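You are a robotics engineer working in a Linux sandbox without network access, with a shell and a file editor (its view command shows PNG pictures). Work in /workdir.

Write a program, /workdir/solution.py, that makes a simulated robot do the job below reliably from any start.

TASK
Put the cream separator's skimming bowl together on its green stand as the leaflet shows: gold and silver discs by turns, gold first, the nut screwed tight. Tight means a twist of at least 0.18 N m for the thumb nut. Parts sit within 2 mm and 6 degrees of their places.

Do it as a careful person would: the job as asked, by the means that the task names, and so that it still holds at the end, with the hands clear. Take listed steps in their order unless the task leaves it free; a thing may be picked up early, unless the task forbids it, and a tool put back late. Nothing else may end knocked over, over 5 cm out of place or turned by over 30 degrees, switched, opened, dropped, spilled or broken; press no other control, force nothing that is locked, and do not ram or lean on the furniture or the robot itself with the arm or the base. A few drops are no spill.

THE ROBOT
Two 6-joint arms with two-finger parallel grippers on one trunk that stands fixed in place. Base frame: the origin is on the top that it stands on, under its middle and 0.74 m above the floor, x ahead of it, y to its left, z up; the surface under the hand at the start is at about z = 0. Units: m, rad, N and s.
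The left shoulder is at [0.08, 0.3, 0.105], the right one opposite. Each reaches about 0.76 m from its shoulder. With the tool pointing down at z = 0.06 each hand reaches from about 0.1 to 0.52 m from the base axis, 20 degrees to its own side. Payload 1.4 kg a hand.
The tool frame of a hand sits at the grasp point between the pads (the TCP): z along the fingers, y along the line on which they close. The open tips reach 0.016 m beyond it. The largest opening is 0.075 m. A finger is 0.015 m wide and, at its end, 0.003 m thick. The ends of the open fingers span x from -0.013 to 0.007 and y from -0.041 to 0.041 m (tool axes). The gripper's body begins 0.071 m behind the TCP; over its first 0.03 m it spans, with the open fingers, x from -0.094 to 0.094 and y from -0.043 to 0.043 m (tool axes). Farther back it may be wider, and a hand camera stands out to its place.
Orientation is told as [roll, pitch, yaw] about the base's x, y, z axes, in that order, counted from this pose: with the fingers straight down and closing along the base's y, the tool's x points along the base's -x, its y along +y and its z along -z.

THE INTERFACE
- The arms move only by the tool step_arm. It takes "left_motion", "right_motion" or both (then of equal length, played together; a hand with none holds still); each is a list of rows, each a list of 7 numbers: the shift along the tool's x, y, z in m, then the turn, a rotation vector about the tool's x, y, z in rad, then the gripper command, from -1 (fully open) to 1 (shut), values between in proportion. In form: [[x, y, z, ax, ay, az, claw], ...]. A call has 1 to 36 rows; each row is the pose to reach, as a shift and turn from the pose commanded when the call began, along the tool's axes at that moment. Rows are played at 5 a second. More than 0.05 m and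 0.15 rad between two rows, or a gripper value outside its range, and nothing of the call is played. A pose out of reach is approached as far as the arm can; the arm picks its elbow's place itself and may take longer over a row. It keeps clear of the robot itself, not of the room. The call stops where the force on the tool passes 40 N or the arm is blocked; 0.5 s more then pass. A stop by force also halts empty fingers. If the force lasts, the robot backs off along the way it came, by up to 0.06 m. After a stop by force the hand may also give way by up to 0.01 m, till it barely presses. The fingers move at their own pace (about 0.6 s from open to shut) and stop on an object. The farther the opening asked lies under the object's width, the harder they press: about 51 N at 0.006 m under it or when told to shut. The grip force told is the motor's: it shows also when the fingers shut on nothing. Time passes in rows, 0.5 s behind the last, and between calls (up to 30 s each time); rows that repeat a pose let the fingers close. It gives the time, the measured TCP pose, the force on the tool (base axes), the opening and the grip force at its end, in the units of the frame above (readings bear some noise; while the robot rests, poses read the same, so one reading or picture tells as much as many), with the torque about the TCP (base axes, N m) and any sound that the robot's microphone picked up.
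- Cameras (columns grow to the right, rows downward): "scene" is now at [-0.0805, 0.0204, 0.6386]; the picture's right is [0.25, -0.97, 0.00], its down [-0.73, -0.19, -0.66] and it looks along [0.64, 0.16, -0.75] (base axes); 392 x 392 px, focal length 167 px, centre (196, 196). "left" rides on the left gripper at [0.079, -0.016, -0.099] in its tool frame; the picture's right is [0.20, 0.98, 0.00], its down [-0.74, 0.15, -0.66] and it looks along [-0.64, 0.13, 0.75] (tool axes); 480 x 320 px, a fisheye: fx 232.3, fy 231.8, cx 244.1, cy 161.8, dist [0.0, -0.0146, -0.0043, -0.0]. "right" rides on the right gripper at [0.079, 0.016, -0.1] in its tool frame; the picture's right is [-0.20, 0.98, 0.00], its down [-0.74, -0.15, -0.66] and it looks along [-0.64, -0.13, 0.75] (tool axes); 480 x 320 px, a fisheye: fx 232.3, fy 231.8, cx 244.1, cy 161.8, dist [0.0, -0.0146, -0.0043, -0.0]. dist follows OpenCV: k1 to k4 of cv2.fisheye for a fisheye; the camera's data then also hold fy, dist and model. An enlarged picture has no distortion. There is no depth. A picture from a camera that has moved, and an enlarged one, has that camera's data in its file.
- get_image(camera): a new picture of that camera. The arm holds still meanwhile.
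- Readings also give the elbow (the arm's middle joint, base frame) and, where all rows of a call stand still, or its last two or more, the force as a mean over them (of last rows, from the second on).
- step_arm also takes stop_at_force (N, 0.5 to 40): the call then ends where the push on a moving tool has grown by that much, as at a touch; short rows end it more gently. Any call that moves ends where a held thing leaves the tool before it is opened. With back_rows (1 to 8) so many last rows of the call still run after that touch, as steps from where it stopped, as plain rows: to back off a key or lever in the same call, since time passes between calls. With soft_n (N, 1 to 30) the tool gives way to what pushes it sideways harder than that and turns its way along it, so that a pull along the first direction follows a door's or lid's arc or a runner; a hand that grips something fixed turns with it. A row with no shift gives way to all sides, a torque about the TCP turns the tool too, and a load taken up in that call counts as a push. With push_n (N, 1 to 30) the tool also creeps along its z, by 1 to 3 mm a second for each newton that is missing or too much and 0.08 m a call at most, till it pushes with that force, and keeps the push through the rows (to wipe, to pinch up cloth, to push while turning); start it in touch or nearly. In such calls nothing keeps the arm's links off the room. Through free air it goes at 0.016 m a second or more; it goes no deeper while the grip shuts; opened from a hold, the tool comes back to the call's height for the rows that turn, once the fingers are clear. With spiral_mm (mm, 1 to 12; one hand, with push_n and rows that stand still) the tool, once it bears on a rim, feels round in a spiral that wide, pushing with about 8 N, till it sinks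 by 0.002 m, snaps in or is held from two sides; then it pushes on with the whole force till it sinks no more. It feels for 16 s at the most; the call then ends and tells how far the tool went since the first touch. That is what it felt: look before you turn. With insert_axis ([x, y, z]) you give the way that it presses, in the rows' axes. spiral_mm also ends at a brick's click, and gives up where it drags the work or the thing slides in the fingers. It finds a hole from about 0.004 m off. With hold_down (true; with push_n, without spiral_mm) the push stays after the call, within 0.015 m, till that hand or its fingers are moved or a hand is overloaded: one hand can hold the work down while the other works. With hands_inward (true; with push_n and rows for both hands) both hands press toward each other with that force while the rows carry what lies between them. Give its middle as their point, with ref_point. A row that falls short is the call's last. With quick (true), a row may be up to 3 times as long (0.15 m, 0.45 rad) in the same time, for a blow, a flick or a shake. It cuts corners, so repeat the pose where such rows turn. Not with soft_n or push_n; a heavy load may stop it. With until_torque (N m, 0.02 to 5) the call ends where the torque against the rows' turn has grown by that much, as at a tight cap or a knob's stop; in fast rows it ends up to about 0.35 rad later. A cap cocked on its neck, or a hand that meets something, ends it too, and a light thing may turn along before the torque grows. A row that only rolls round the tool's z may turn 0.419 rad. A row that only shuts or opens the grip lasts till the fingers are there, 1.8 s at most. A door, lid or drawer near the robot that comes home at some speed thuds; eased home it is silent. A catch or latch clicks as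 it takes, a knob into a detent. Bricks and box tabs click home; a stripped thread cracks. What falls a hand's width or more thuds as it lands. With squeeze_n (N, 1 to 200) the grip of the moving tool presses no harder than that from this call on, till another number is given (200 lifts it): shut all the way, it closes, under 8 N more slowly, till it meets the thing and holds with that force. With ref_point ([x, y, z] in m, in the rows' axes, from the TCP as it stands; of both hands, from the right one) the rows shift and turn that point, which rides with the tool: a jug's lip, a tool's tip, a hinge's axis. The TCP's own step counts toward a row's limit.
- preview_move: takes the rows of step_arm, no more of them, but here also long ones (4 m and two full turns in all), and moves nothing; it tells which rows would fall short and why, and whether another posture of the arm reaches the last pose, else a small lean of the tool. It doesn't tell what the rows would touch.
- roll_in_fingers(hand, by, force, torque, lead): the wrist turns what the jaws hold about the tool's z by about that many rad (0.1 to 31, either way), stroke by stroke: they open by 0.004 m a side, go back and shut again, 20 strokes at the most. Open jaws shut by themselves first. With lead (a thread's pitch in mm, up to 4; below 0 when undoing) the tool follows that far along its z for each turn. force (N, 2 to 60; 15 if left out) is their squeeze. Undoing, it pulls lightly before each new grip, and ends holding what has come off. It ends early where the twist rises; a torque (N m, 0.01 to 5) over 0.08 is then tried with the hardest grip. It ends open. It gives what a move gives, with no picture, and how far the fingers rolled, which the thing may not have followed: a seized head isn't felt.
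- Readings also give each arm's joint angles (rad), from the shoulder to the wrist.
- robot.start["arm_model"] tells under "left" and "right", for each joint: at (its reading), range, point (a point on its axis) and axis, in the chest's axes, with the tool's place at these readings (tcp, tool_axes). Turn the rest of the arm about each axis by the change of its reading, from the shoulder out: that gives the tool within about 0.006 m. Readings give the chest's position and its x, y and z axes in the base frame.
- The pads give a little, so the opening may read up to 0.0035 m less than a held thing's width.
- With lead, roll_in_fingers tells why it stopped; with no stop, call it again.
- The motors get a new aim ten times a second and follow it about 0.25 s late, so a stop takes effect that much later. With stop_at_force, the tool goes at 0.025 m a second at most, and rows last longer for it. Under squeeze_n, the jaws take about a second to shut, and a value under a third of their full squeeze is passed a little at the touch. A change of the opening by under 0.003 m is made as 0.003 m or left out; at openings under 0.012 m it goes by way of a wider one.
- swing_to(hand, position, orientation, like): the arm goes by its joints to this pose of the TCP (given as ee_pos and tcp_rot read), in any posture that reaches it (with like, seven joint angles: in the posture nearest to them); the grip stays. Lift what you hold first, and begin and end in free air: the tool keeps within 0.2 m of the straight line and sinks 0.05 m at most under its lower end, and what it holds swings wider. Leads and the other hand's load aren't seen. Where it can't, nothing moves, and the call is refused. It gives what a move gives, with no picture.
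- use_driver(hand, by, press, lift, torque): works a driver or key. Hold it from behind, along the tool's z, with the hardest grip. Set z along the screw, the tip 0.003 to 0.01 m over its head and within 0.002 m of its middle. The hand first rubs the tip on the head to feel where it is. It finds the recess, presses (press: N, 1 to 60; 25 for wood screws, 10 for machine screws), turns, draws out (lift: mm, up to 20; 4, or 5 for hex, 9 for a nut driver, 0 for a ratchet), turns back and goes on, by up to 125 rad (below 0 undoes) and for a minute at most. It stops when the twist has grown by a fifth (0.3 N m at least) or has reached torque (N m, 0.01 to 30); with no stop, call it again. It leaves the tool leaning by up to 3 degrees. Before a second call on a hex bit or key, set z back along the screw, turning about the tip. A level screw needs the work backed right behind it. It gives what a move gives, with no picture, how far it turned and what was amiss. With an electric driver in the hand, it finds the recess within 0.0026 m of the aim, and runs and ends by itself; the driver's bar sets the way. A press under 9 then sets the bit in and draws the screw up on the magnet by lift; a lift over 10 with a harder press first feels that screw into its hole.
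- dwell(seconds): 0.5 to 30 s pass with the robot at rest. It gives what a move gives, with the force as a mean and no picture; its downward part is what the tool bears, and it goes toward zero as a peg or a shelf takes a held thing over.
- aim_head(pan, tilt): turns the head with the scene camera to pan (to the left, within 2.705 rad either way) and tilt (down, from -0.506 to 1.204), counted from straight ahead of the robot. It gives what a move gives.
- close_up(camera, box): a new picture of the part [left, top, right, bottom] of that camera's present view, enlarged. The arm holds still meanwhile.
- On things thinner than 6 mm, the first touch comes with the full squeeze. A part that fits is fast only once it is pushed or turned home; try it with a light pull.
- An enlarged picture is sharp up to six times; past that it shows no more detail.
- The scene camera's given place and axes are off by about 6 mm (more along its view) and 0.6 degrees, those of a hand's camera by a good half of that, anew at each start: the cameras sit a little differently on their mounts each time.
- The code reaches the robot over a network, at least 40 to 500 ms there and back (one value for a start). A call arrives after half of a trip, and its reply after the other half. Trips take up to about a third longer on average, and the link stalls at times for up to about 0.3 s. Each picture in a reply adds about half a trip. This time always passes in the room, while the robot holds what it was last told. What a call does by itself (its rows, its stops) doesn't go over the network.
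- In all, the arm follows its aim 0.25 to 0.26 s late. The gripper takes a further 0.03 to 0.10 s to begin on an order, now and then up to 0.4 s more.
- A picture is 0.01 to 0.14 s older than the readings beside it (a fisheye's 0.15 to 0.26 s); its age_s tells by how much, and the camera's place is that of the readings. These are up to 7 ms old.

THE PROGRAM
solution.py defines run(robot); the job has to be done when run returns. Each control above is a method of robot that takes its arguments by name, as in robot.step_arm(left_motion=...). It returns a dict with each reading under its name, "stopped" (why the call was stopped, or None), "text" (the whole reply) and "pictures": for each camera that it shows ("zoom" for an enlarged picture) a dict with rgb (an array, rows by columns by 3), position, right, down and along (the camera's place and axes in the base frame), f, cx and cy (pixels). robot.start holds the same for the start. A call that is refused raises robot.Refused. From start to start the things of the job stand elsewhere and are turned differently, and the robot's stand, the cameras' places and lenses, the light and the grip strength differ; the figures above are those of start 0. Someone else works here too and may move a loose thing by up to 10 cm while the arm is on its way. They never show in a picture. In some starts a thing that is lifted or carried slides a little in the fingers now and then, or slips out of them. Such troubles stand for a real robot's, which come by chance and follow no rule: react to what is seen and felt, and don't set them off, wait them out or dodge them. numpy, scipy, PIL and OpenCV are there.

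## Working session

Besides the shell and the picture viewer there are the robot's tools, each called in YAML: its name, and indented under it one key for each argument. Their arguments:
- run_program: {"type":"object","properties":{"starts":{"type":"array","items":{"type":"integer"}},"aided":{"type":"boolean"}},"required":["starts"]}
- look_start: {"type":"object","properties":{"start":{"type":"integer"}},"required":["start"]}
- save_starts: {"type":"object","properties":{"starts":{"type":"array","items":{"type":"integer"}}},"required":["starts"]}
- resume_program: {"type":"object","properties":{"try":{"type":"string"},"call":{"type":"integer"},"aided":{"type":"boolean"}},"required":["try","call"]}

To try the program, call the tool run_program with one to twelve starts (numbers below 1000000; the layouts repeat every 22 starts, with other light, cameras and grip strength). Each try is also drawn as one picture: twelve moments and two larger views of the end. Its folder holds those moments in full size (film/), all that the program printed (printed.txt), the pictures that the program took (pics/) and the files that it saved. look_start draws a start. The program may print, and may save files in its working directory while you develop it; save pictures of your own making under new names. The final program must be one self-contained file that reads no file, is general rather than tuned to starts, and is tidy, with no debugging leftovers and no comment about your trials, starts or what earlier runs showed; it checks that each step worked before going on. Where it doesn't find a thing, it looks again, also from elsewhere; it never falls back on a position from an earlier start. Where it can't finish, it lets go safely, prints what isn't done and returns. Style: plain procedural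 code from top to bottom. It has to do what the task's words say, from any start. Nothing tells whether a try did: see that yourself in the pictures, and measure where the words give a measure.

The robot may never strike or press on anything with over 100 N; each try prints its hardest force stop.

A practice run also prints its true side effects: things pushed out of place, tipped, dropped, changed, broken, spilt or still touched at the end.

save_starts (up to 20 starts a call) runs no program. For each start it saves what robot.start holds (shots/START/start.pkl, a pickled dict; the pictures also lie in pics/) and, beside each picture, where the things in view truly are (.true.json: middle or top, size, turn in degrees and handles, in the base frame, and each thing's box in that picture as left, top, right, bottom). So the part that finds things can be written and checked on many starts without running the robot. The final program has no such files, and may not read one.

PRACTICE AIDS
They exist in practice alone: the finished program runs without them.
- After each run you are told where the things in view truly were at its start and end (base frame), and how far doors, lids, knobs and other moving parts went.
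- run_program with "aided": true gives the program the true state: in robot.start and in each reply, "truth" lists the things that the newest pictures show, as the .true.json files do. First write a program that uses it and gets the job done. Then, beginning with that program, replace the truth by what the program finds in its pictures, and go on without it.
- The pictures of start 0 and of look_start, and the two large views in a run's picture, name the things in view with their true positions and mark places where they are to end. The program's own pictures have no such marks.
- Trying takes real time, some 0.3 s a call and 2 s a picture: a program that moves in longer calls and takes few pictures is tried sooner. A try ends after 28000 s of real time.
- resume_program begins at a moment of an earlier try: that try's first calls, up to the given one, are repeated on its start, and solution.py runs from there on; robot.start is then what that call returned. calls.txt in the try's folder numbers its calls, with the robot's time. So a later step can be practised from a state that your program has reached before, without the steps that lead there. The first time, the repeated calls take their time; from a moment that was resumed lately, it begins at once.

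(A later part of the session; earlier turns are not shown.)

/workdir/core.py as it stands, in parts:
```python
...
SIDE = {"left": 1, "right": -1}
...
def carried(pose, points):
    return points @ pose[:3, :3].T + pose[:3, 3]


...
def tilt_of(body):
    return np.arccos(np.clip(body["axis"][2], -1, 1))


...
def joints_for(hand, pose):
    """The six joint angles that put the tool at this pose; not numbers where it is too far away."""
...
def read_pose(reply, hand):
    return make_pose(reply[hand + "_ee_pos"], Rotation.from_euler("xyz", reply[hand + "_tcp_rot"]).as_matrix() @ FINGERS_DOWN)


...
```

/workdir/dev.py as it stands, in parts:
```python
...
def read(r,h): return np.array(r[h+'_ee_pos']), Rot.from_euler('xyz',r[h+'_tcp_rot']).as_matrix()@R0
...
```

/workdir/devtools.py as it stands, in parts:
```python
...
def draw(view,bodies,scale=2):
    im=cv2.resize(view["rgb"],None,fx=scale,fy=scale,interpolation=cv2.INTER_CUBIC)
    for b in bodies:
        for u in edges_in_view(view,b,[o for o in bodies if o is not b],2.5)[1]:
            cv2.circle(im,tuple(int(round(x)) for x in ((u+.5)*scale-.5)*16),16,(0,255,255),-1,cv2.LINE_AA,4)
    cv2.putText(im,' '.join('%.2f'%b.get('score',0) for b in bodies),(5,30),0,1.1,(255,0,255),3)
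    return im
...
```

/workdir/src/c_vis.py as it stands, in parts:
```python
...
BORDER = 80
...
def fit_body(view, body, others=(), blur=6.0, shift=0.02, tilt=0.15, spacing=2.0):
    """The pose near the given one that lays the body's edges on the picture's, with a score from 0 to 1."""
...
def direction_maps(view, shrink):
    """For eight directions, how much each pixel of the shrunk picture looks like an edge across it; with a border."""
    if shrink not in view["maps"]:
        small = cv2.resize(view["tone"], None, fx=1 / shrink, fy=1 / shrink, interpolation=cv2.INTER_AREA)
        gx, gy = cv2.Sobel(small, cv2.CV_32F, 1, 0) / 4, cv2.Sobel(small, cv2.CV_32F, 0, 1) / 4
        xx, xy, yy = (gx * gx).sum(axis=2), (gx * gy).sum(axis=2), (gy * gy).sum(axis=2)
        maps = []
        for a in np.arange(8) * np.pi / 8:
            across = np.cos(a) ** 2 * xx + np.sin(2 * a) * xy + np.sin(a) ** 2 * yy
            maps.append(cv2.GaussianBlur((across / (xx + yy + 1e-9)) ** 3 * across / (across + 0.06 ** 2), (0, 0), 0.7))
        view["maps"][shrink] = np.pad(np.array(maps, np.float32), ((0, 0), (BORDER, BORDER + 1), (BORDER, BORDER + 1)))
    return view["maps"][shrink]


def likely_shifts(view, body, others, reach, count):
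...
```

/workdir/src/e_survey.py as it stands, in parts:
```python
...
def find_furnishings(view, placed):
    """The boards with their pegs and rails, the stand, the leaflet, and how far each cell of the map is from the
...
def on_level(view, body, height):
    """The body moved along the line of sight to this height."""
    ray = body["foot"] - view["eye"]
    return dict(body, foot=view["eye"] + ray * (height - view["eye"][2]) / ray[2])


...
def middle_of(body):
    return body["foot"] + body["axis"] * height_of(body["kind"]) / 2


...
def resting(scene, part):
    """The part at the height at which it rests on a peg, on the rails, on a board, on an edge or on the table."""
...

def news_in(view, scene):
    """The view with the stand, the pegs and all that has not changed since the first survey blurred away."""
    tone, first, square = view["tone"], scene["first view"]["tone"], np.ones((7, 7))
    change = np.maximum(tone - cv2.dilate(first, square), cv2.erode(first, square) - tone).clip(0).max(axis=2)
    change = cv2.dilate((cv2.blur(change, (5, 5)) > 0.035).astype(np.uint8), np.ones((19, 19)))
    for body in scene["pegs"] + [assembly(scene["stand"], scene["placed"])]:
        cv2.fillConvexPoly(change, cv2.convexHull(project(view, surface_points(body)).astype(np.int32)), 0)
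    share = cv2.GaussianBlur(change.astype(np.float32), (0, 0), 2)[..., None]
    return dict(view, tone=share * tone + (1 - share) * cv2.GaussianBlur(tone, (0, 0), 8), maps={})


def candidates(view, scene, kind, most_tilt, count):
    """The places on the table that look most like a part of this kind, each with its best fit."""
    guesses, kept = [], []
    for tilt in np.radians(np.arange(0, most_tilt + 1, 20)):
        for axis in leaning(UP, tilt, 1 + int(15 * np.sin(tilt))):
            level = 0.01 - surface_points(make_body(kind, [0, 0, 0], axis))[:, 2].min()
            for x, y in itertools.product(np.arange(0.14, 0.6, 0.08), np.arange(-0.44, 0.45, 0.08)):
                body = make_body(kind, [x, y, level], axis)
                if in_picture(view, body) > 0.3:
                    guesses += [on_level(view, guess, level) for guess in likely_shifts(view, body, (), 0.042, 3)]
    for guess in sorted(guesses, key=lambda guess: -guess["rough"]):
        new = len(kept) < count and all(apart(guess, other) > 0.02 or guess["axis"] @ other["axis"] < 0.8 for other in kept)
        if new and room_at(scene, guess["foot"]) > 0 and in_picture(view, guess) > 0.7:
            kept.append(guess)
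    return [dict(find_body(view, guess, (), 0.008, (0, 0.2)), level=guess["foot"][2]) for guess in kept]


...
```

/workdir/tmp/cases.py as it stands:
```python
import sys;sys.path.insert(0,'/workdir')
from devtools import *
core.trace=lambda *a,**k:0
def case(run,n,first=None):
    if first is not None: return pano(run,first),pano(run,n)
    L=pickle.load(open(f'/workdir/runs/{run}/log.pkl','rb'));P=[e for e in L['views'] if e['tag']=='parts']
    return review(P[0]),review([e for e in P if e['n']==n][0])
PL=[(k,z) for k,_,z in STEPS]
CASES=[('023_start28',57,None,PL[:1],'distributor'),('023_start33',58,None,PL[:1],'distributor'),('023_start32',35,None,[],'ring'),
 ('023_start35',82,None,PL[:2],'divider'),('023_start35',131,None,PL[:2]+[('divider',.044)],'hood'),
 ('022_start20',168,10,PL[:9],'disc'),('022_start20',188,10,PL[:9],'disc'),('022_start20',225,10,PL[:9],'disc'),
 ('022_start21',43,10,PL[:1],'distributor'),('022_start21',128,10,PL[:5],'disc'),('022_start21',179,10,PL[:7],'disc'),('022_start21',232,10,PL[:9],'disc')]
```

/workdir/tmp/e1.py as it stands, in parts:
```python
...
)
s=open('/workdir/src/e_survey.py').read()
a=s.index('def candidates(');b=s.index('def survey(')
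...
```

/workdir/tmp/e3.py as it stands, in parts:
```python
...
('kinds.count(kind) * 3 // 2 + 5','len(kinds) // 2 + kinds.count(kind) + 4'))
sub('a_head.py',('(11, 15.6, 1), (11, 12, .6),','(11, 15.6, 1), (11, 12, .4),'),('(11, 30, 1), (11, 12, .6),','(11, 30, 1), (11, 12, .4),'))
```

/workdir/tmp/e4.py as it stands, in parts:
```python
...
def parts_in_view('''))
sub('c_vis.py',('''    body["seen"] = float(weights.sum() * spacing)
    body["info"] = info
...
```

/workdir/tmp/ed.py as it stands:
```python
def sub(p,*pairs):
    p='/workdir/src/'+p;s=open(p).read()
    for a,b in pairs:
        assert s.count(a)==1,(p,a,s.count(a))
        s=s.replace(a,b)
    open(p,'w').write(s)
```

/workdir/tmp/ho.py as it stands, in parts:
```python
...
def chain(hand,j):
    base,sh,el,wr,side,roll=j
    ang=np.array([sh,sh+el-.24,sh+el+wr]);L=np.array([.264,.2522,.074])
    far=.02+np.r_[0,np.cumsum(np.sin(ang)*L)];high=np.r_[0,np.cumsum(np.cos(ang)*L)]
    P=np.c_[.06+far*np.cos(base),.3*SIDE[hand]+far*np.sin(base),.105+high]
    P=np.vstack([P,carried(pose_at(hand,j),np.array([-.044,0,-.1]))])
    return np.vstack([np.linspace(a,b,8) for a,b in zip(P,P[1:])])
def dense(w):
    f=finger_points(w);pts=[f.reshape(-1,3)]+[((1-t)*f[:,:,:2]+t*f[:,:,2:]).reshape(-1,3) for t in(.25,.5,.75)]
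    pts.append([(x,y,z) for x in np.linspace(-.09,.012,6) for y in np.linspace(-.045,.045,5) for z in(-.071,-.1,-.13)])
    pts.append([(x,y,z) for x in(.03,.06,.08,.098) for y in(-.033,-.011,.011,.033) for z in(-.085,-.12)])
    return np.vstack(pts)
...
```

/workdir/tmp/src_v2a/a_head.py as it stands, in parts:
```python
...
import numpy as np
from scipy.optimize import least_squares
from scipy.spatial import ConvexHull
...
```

View /workdir/tmp/a.png

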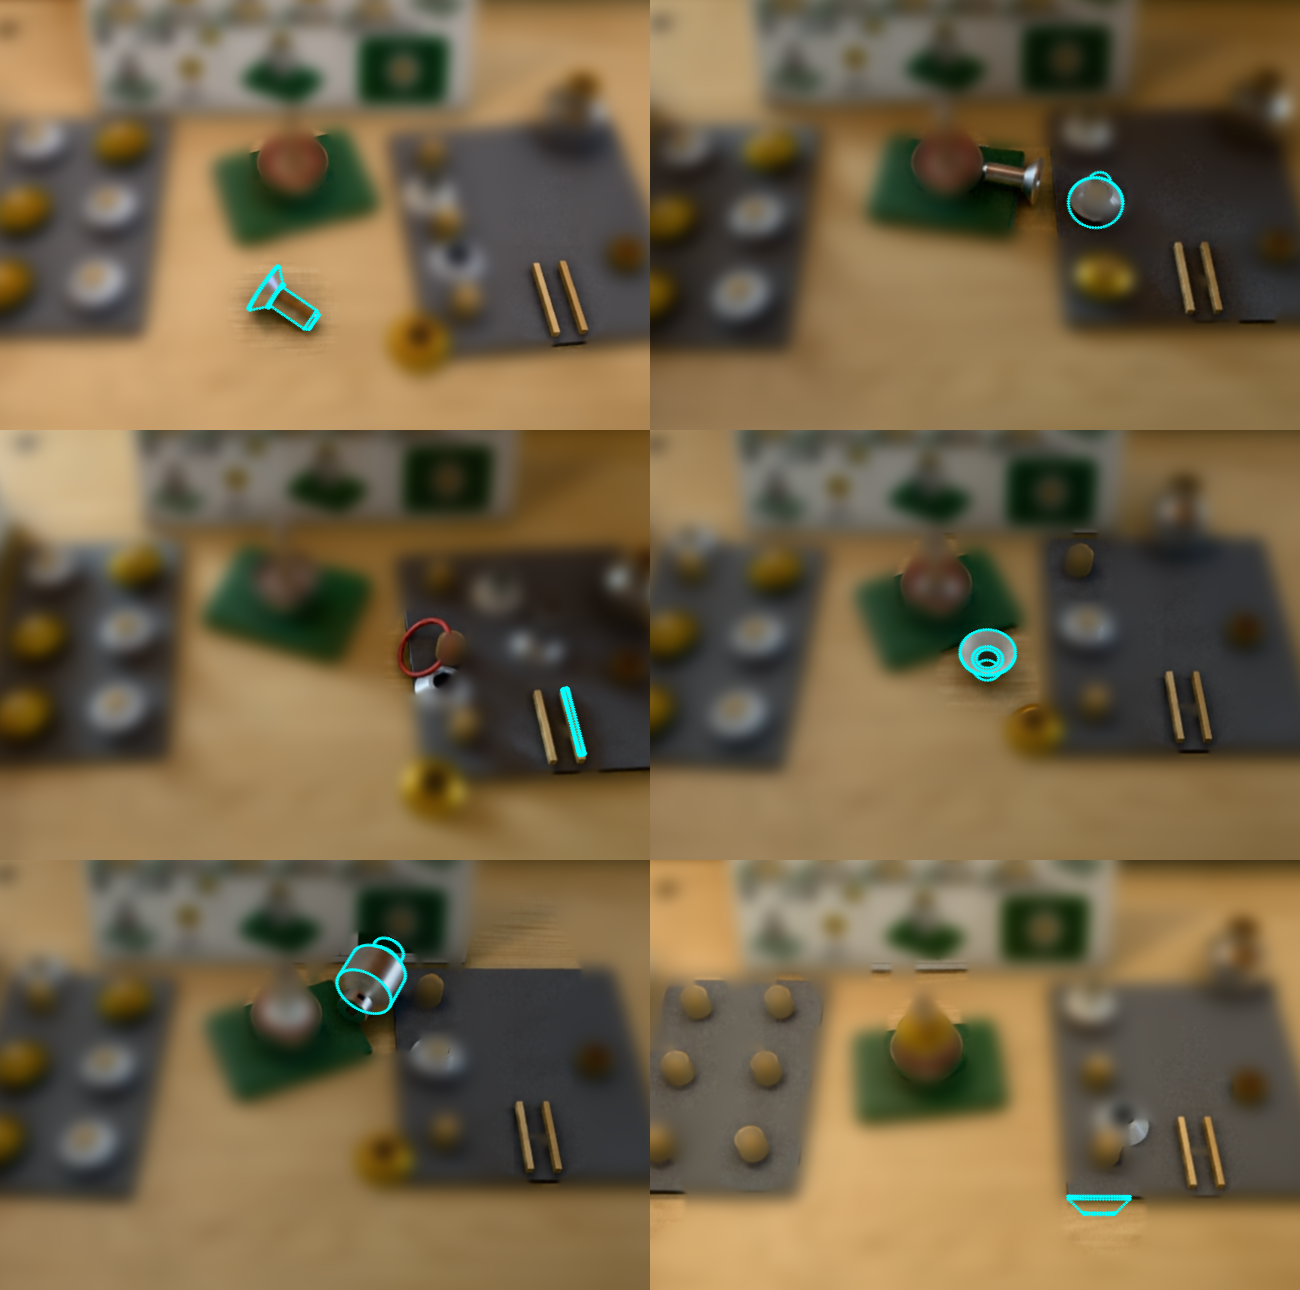

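```bash
cd /workdir && python - <<'E'
import sys,re;sys.path.insert(0,'tmp')
from ed import sub
s=open('src/e_survey.py').read()
a=s.index('def news_in(');b=s.index('def candidates(')
open('src/e_survey.py','w').write(s[:a]+s[b:])
sub('c_vis.py',('''    """For eight directions, how much each pixel of the shrunk picture looks like an edge across it; with a border."""''',
'''    """For eight directions, how much each pixel of the shrunk picture looks like an edge across it; with a border.

    Where the view names an earlier one, only the edges count that this did not have."""'''),
('''(BORDER, BORDER + 1)))
''','''(BORDER, BORDER + 1)))
        if "earlier" in view:
            view["maps"][shrink] = (view["maps"][shrink] - maximum_filter(direction_maps(view["earlier"], shrink), (1, 5, 5))).clip(0)
'''))
sub('a_head.py',('from scipy.optimize','from scipy.ndimage import maximum_filter\nfrom scipy.optimize'))
E
python build.py
cat > tmp/t6.py <<'E'
import sys;sys.path.insert(0,'/workdir/tmp')
from cases import *
from multiprocessing import Pool
def job(c):
    cv2.setNumThreads(1)
    run,n,first,placed,kind=c;a,b=case(run,n,first);S=find_furnishings(b,placed);S.update({'placed':placed,'first view':a})
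    v=dict(b,earlier=a,maps={});t=time.time();C=candidates(v,S,kind,80 if kind=='ring' else 180,24)
    for k,c in enumerate(C): c['old']=fit_body(a,c,(),2.5,0.001,0.01)['score'];c['rank']=k
    C.sort(key=lambda c:max(0,c['old']-.3)-c['score'])
    o=f'{run} {n} {kind} t{time.time()-t:.0f} stand {np.round(S["stand"]["foot"]*1e3)}\n'
    for c in C[:5]:
        p=resting(S,on_level(v,c,c['level']));p=resting(S,on_level(v,c,p['foot'][2]))
        o+=f"    {c['score']:.2f} old {c['old']:.2f} rank {c['rank']} mid {np.round(middle_of(p)*1e3)} tilt {np.degrees(tilt_of(p)):.0f} ax {p['axis'][:2].round(2)}\n"
    return o,draw(v,C[:1],1)[130:560,250:900]
if __name__=='__main__':
    with Pool(2) as p: R=p.map(job,CASES,1)
    print(''.join(r[0] for r in R));ims=[r[1] for r in R[:6]]
    cv2.imwrite('tmp/a.png',np.vstack([np.hstack(ims[k:k+2]) for k in(0,2,4)])[...,::-1])
E
time python tmp/t6.py
```

```text
023_start28 57 distributor t32 stand [400.  28.   0.]
    0.77 old 0.03 rank 0 mid [250.  29.  17.] tilt 105 ax [-0.5  -0.83]
    0.56 old 0.05 rank 8 mid [239.  24.  29.] tilt 148 ax [ 0.09 -0.52]
    0.56 old 0.05 rank 7 mid [247.  31.  26.] tilt 133 ax [-0.19 -0.71]
    0.51 old 0.07 rank 3 mid [248.  43.  29.] tilt 145 ax [0.3  0.48]
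    0.51 old 0.07 rank 1 mid [248.  44.  29.] tilt 145 ax [0.3  0.48]
023_start33 58 distributor t34 stand [410.  22.   0.]
    0.69 old 0.12 rank 3 mid [407. -43.  24.] tilt 92 ax [0.3  0.95]
    0.69 old 0.12 rank 7 mid [407. -43.  24.] tilt 92 ax [0.3  0.95]
    0.59 old 0.32 rank 18 mid [404. -29.  32.] tilt 96 ax [-0.17 -0.98]
    0.56 old 0.27 rank 0 mid [410. -28.  40.] tilt 162 ax [0.25 0.19]
    0.54 old 0.22 rank 20 mid [403. -42.  29.] tilt 80 ax [0.14 0.98]
023_start32 35 ring t26 stand [421.  46.   0.]
    0.83 old 0.18 rank 0 mid [350. -93.  22.] tilt 41 ax [-0.04  0.66]
    0.83 old 0.18 rank 18 mid [350. -93.  22.] tilt 41 ax [-0.04  0.66]
    0.77 old 0.19 rank 1 mid [337. -91.  38.] tilt 67 ax [-0.78 -0.49]
    0.77 old 0.19 rank 8 mid [337. -91.  38.] tilt 68 ax [-0.79 -0.47]
    0.77 old 0.19 rank 22 mid [338. -91.  38.] tilt 67 ax [-0.79 -0.48]
023_start35 82 divider t38 stand [397.  37.   0.]
    0.83 old 0.10 rank 15 mid [322. -14.  15.] tilt 179 ax [-0.02  0.  ]
    0.83 old 0.10 rank 0 mid [322. -14.  15.] tilt 179 ax [-0.02  0.01]
    0.83 old 0.11 rank 7 mid [322. -14.  15.] tilt 179 ax [-0.02  0.  ]
    0.82 old 0.11 rank 9 mid [322. -14.  15.] tilt 178 ax [-0.02  0.02]
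    0.68 old 0.19 rank 3 mid [338. -15.  20.] tilt 113 ax [ 0.92 -0.04]
023_start35 131 hood t32 stand [397.  37.   0.]
    0.70 old 0.18 rank 21 mid [436. -44.  35.] tilt 94 ax [-0.87  0.48]
    0.70 old 0.18 rank 9 mid [432. -44.  35.] tilt 94 ax [-0.87  0.48]
    0.62 old 0.23 rank 5 mid [459. -57.  39.] tilt 88 ax [ 0.89 -0.45]
    0.55 old 0.21 rank 6 mid [429. -43.  43.] tilt 157 ax [-0.14  0.37]
    0.62 old 0.39 rank 0 mid [453. -50.  35.] tilt 132 ax [0.75 0.04]
022_start20 168 disc t31 stand [382.  42.   0.]
    0.73 old 0.21 rank 1 mid [413.  47.  36.] tilt 99 ax [0.98 0.09]
    0.68 old 0.22 rank 2 mid [428.  48.  18.] tilt 0 ax [0. 0.]
    0.68 old 0.22 rank 15 mid [428.  48.  18.] tilt 0 ax [0. 0.]
    0.65 old 0.23 rank 0 mid [417.  47.  18.] tilt 179 ax [-0.01  0.02]
    0.71 old 0.37 rank 4 mid [ 228. -129.   36.] tilt 63 ax [ 0.89 -0.01]
022_start20 188 disc t30 stand [382.  43.   0.]
    0.83 old 0.24 rank 0 mid [ 319. -115.   16.] tilt 178 ax [ 0.03 -0.  ]
    0.83 old 0.24 rank 14 mid [ 319. -115.   16.] tilt 178 ax [ 0.03 -0.  ]
    0.74 old 0.21 rank 4 mid [413.  47.  36.] tilt 99 ax [0.98 0.09]
    0.71 old 0.18 rank 1 mid [ 306. -111.   36.] tilt 66 ax [-0.88  0.24]
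    0.70 old 0.22 rank 5 mid [ 318. -114.   31.] tilt 111 ax [ 0.9  -0.24]
022_start20 225 disc t28 stand [382.  43.   0.]
    0.83 old 0.22 rank 19 mid [ 319. -115.   16.] tilt 178 ax [ 0.03 -0.01]
    0.83 old 0.23 rank 0 mid [ 319. -115.   16.] tilt 178 ax [ 0.03 -0.01]
    0.74 old 0.21 rank 3 mid [413.  47.  36.] tilt 99 ax [0.98 0.09]
    0.71 old 0.19 rank 1 mid [ 306. -111.   36.] tilt 66 ax [-0.88  0.24]
    0.70 old 0.22 rank 7 mid [ 318. -114.   31.] tilt 111 ax [ 0.9  -0.24]
022_start21 43 distributor t31 stand [406.  15.   0.]
    0.65 old 0.04 rank 0 mid [ 400. -287.   37.] tilt 0 ax [0. 0.]
    0.61 old 0.03 rank 7 mid [ 376. -272.   38.] tilt 155 ax [ 0.37 -0.19]
    0.60 old 0.03 rank 1 mid [ 383. -276.   37.] tilt 146 ax [ 0.5  -0.25]
    0.56 old 0.04 rank 2 mid [ 398. -286.   37.] tilt 79 ax [ 0.89 -0.41]
    0.50 old 0.05 rank 3 mid [ 372. -285.   36.] tilt 141 ax [0.49 0.4 ]
022_start21 128 disc t29 stand [406.  15.   0.]
    0.59 old 0.27 rank 3 mid [444.  17.  18.] tilt 0 ax [0. 0.]
    0.59 old 0.27 rank 12 mid [444.  18.  18.] tilt 0 ax [0. 0.]
    0.58 old 0.28 rank 0 mid [443.  18.  18.] tilt 0 ax [0. 0.]
    0.64 old 0.37 rank 2 mid [427.  17.  35.] tilt 103 ax [0.97 0.05]
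    0.52 old 0.23 rank 5 mid [420.  17.  30.] tilt 29 ax [0.49 0.05]
022_start21 179 disc t28 stand [406.  15.   0.]
    0.76 old 0.16 rank 22 mid [317. 142.  24.] tilt 108 ax [0.9  0.32]
    0.76 old 0.16 rank 1 mid [317. 142.  24.] tilt 108 ax [0.9  0.32]
    0.69 old 0.30 rank 8 mid [431.  18.  36.] tilt 99 ax [0.99 0.02]
    0.65 old 0.09 rank 0 mid [327. 145.   8.] tilt 0 ax [0. 0.]
    0.64 old 0.27 rank 19 mid [447.  18.  18.] tilt 0 ax [0. 0.]
022_start21 232 disc t29 stand [406.  15.   0.]
    0.67 old 0.23 rank 0 mid [437.  18.  36.] tilt 98 ax [0.99 0.02]
    0.62 old 0.25 rank 9 mid [453.  18.  18.] tilt 0 ax [0. 0.]
    0.61 old 0.28 rank 2 mid [452.  16.  18.] tilt 0 ax [0. 0.]
    0.60 old 0.30 rank 12 mid [451.  21.  18.] tilt 0 ax [0. 0.]
    0.59 old 0.30 rank 14 mid [448.  14.  18.] tilt 0 ax [0. 0.]

real	3m21.651s
user	6m24.898s
sys	0m3.682s
```

```bash
cd /workdir && cat > tmp/t7.py <<'E'
import sys;sys.path.insert(0,'/workdir');sys.path.insert(0,'/workdir/tmp')
from devtools import *
import core
tr=core.sight_part
from ho import chain,dense,cdist
L=pickle.load(open('runs/023_start35/log.pkl','rb'))
for n in list(range(88,101))+list(range(137,146)):
    name,k,r=L['calls'][n-1]
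    if name!='step_arm': continue
    P={h:read_pose(r,h) for h in SIDE};J={h:joints_for(h,P[h]) for h in SIDE}
    A,B=[carried(P[h],dense(r[h+'_gripper_width'])) for h in SIDE];ca,cb=[chain(h,J[h]) for h in SIDE]
    D=cdist(A,B);i,j=np.unravel_index(D.argmin(),D.shape)
    print(n,[(a,len(b)) for a,b in k.items() if 'motion' in a],'hh %.0f'%(D.min()*1e3),(dense(.05)[i]*1e3).round(),(dense(.05)[j]*1e3).round(),'aa %.0f'%(cdist(ca,cb).min()*1e3),[(P[h][:3,3]*1e3).round().tolist() for h in SIDE],[P[h][:3,2].round(2).tolist() for h in SIDE],[round(r[h+'_gripper_width']*1e3) for h in SIDE])
    if n in(140,): print(J)
E
python tmp/t7.py; ls runs/023_start35/film
```

```text
88 [('left_motion', 1)] hh 351 [ -90.  -45. -130.] [ 98.  33. -85.] aa 394 [[332.0, -26.0, 39.0], [225.0, -497.0, 197.0]] [[0.23, -0.31, -0.92], [0.11, -0.15, -0.98]] [52, 75]
89 [('left_motion', 4)] hh 343 [ -90.  -45. -100.] [ 98.  33. -85.] aa 393 [[332.0, -28.0, 77.0], [225.0, -497.0, 197.0]] [[0.22, -0.31, -0.92], [0.11, -0.15, -0.98]] [52, 75]
90 [('left_motion', 35)] hh 401 [-5. 28. 16.] [  98.   33. -120.] aa 479 [[301.0, 14.0, 233.0], [225.0, -497.0, 197.0]] [[-0.18, -0.98, 0.04], [0.11, -0.15, -0.98]] [52, 75]
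91 [('right_motion', 17)] hh 122 [  6. -25.  16.] [ 6. 25. 16.] aa 371 [[300.0, 14.0, 233.0], [321.0, -136.0, 258.0]] [[-0.18, -0.98, 0.04], [0.01, 0.78, -0.63]] [52, 45]
93 [('right_motion', 6)] hh 72 [  6. -25.  16.] [  6. -25.  16.] aa 319 [[300.0, 14.0, 233.0], [325.0, -85.0, 244.0]] [[-0.18, -0.98, 0.04], [-0.01, 0.77, -0.64]] [52, 45]
95 [('right_motion', 6)] hh 28 [ -2. -25.  16.] [  6. -25.  16.] aa 272 [[300.0, 14.0, 233.0], [318.0, -39.0, 232.0]] [[-0.18, -0.98, 0.04], [0.0, 0.76, -0.65]] [52, 45]
97 [('right_motion', 3)] hh 21 [ -5. -25.  16.] [  3. -25.  16.] aa 262 [[300.0, 14.0, 233.0], [317.0, -30.0, 231.0]] [[-0.18, -0.98, 0.04], [0.0, 0.76, -0.65]] [52, 45]
98 [('right_motion', 1)] hh 16 [  3. -25.  16.] [  3. -25.  16.] aa 262 [[300.0, 14.0, 233.0], [318.0, -30.0, 231.0]] [[-0.18, -0.98, 0.04], [0.0, 0.76, -0.65]] [52, 27]
99 [('left_motion', 1)] hh 21 [  3. -25.  16.] [ -2. -25.  16.] aa 262 [[301.0, 14.0, 232.0], [318.0, -30.0, 231.0]] [[-0.18, -0.98, 0.05], [0.0, 0.76, -0.65]] [67, 27]
100 [('left_motion', 4)] hh 60 [  6. -25.  16.] [ 6. 25. 16.] aa 308 [[309.0, 63.0, 230.0], [318.0, -30.0, 230.0]] [[-0.18, -0.98, 0.03], [0.0, 0.76, -0.65]] [67, 27]
137 [('left_motion', 1)] hh 392 [  12.  -45. -130.] [ 98.  33. -85.] aa 448 [[476.0, -68.0, 45.0], [223.0, -495.0, 197.0]] [[0.44, -0.26, -0.86], [0.1, -0.16, -0.98]] [62, 75]
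138 [('left_motion', 4)] hh 383 [  12.  -45. -130.] [ 98.  33. -85.] aa 449 [[478.0, -68.0, 87.0], [223.0, -495.0, 197.0]] [[0.44, -0.27, -0.86], [0.1, -0.16, -0.98]] [62, 75]
139 [('left_motion', 15)] hh 371 [  6. -28.  16.] [  98.   33. -120.] aa 442 [[292.0, 8.0, 240.0], [223.0, -495.0, 197.0]] [[0.3, -0.45, -0.84], [0.1, -0.16, -0.98]] [62, 75]
140 [('right_motion', 35)] hh 12 [  6. -41. -30.] [-90. -45. -71.] aa 163 [[284.0, 12.0, 237.0], [313.0, -125.0, 227.0]] [[0.26, -0.45, -0.86], [0.79, -0.09, -0.6]] [62, 75]
{'left': array([-0.74068146,  0.02327097,  1.45438967,  1.14069503,  0.1548465 ,
       -0.97027639]), 'right': array([ 1.09398293, -0.15243384,  1.88054144,  0.97360951,  0.84197998,
       -0.7663404 ])}
141 [('right_motion', 1)] hh 11 [  6. -41. -30.] [-90. -45. -71.] aa 163 [[284.0, 12.0, 237.0], [313.0, -125.0, 227.0]] [[0.26, -0.45, -0.86], [0.8, -0.09, -0.6]] [62, 75]
142 [('right_motion', 4)] hh 11 [  6. -41. -30.] [-90. -45. -71.] aa 163 [[284.0, 12.0, 237.0], [313.0, -125.0, 227.0]] [[0.26, -0.45, -0.86], [0.8, -0.09, -0.6]] [62, 75]
143 [('left_motion', 3)] hh 11 [  6. -41. -30.] [-90. -45. -71.] aa 165 [[284.0, 18.0, 244.0], [315.0, -121.0, 229.0]] [[0.27, -0.42, -0.87], [0.8, -0.08, -0.59]] [62, 75]
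144 [('left_motion', 3)] hh 11 [  6. -41. -30.] [-90. -45. -71.] aa 165 [[284.0, 18.0, 244.0], [315.0, -121.0, 229.0]] [[0.27, -0.42, -0.87], [0.8, -0.07, -0.59]] [62, 75]
145 [('left_motion', 3)] hh 11 [  6. -41. -30.] [-90. -45. -71.] aa 165 [[284.0, 18.0, 244.0], [315.0, -121.0, 229.0]] [[0.27, -0.42, -0.87], [0.8, -0.07, -0.59]] [62, 75]
00_0s.png
01_17s.png
02_49s.png
03_69s.png
04_88s.png
05_103s.png
06_130s.png
07_162s.png
08_216s.png
09_254s.png
10_283s.png
11_340s.png
```

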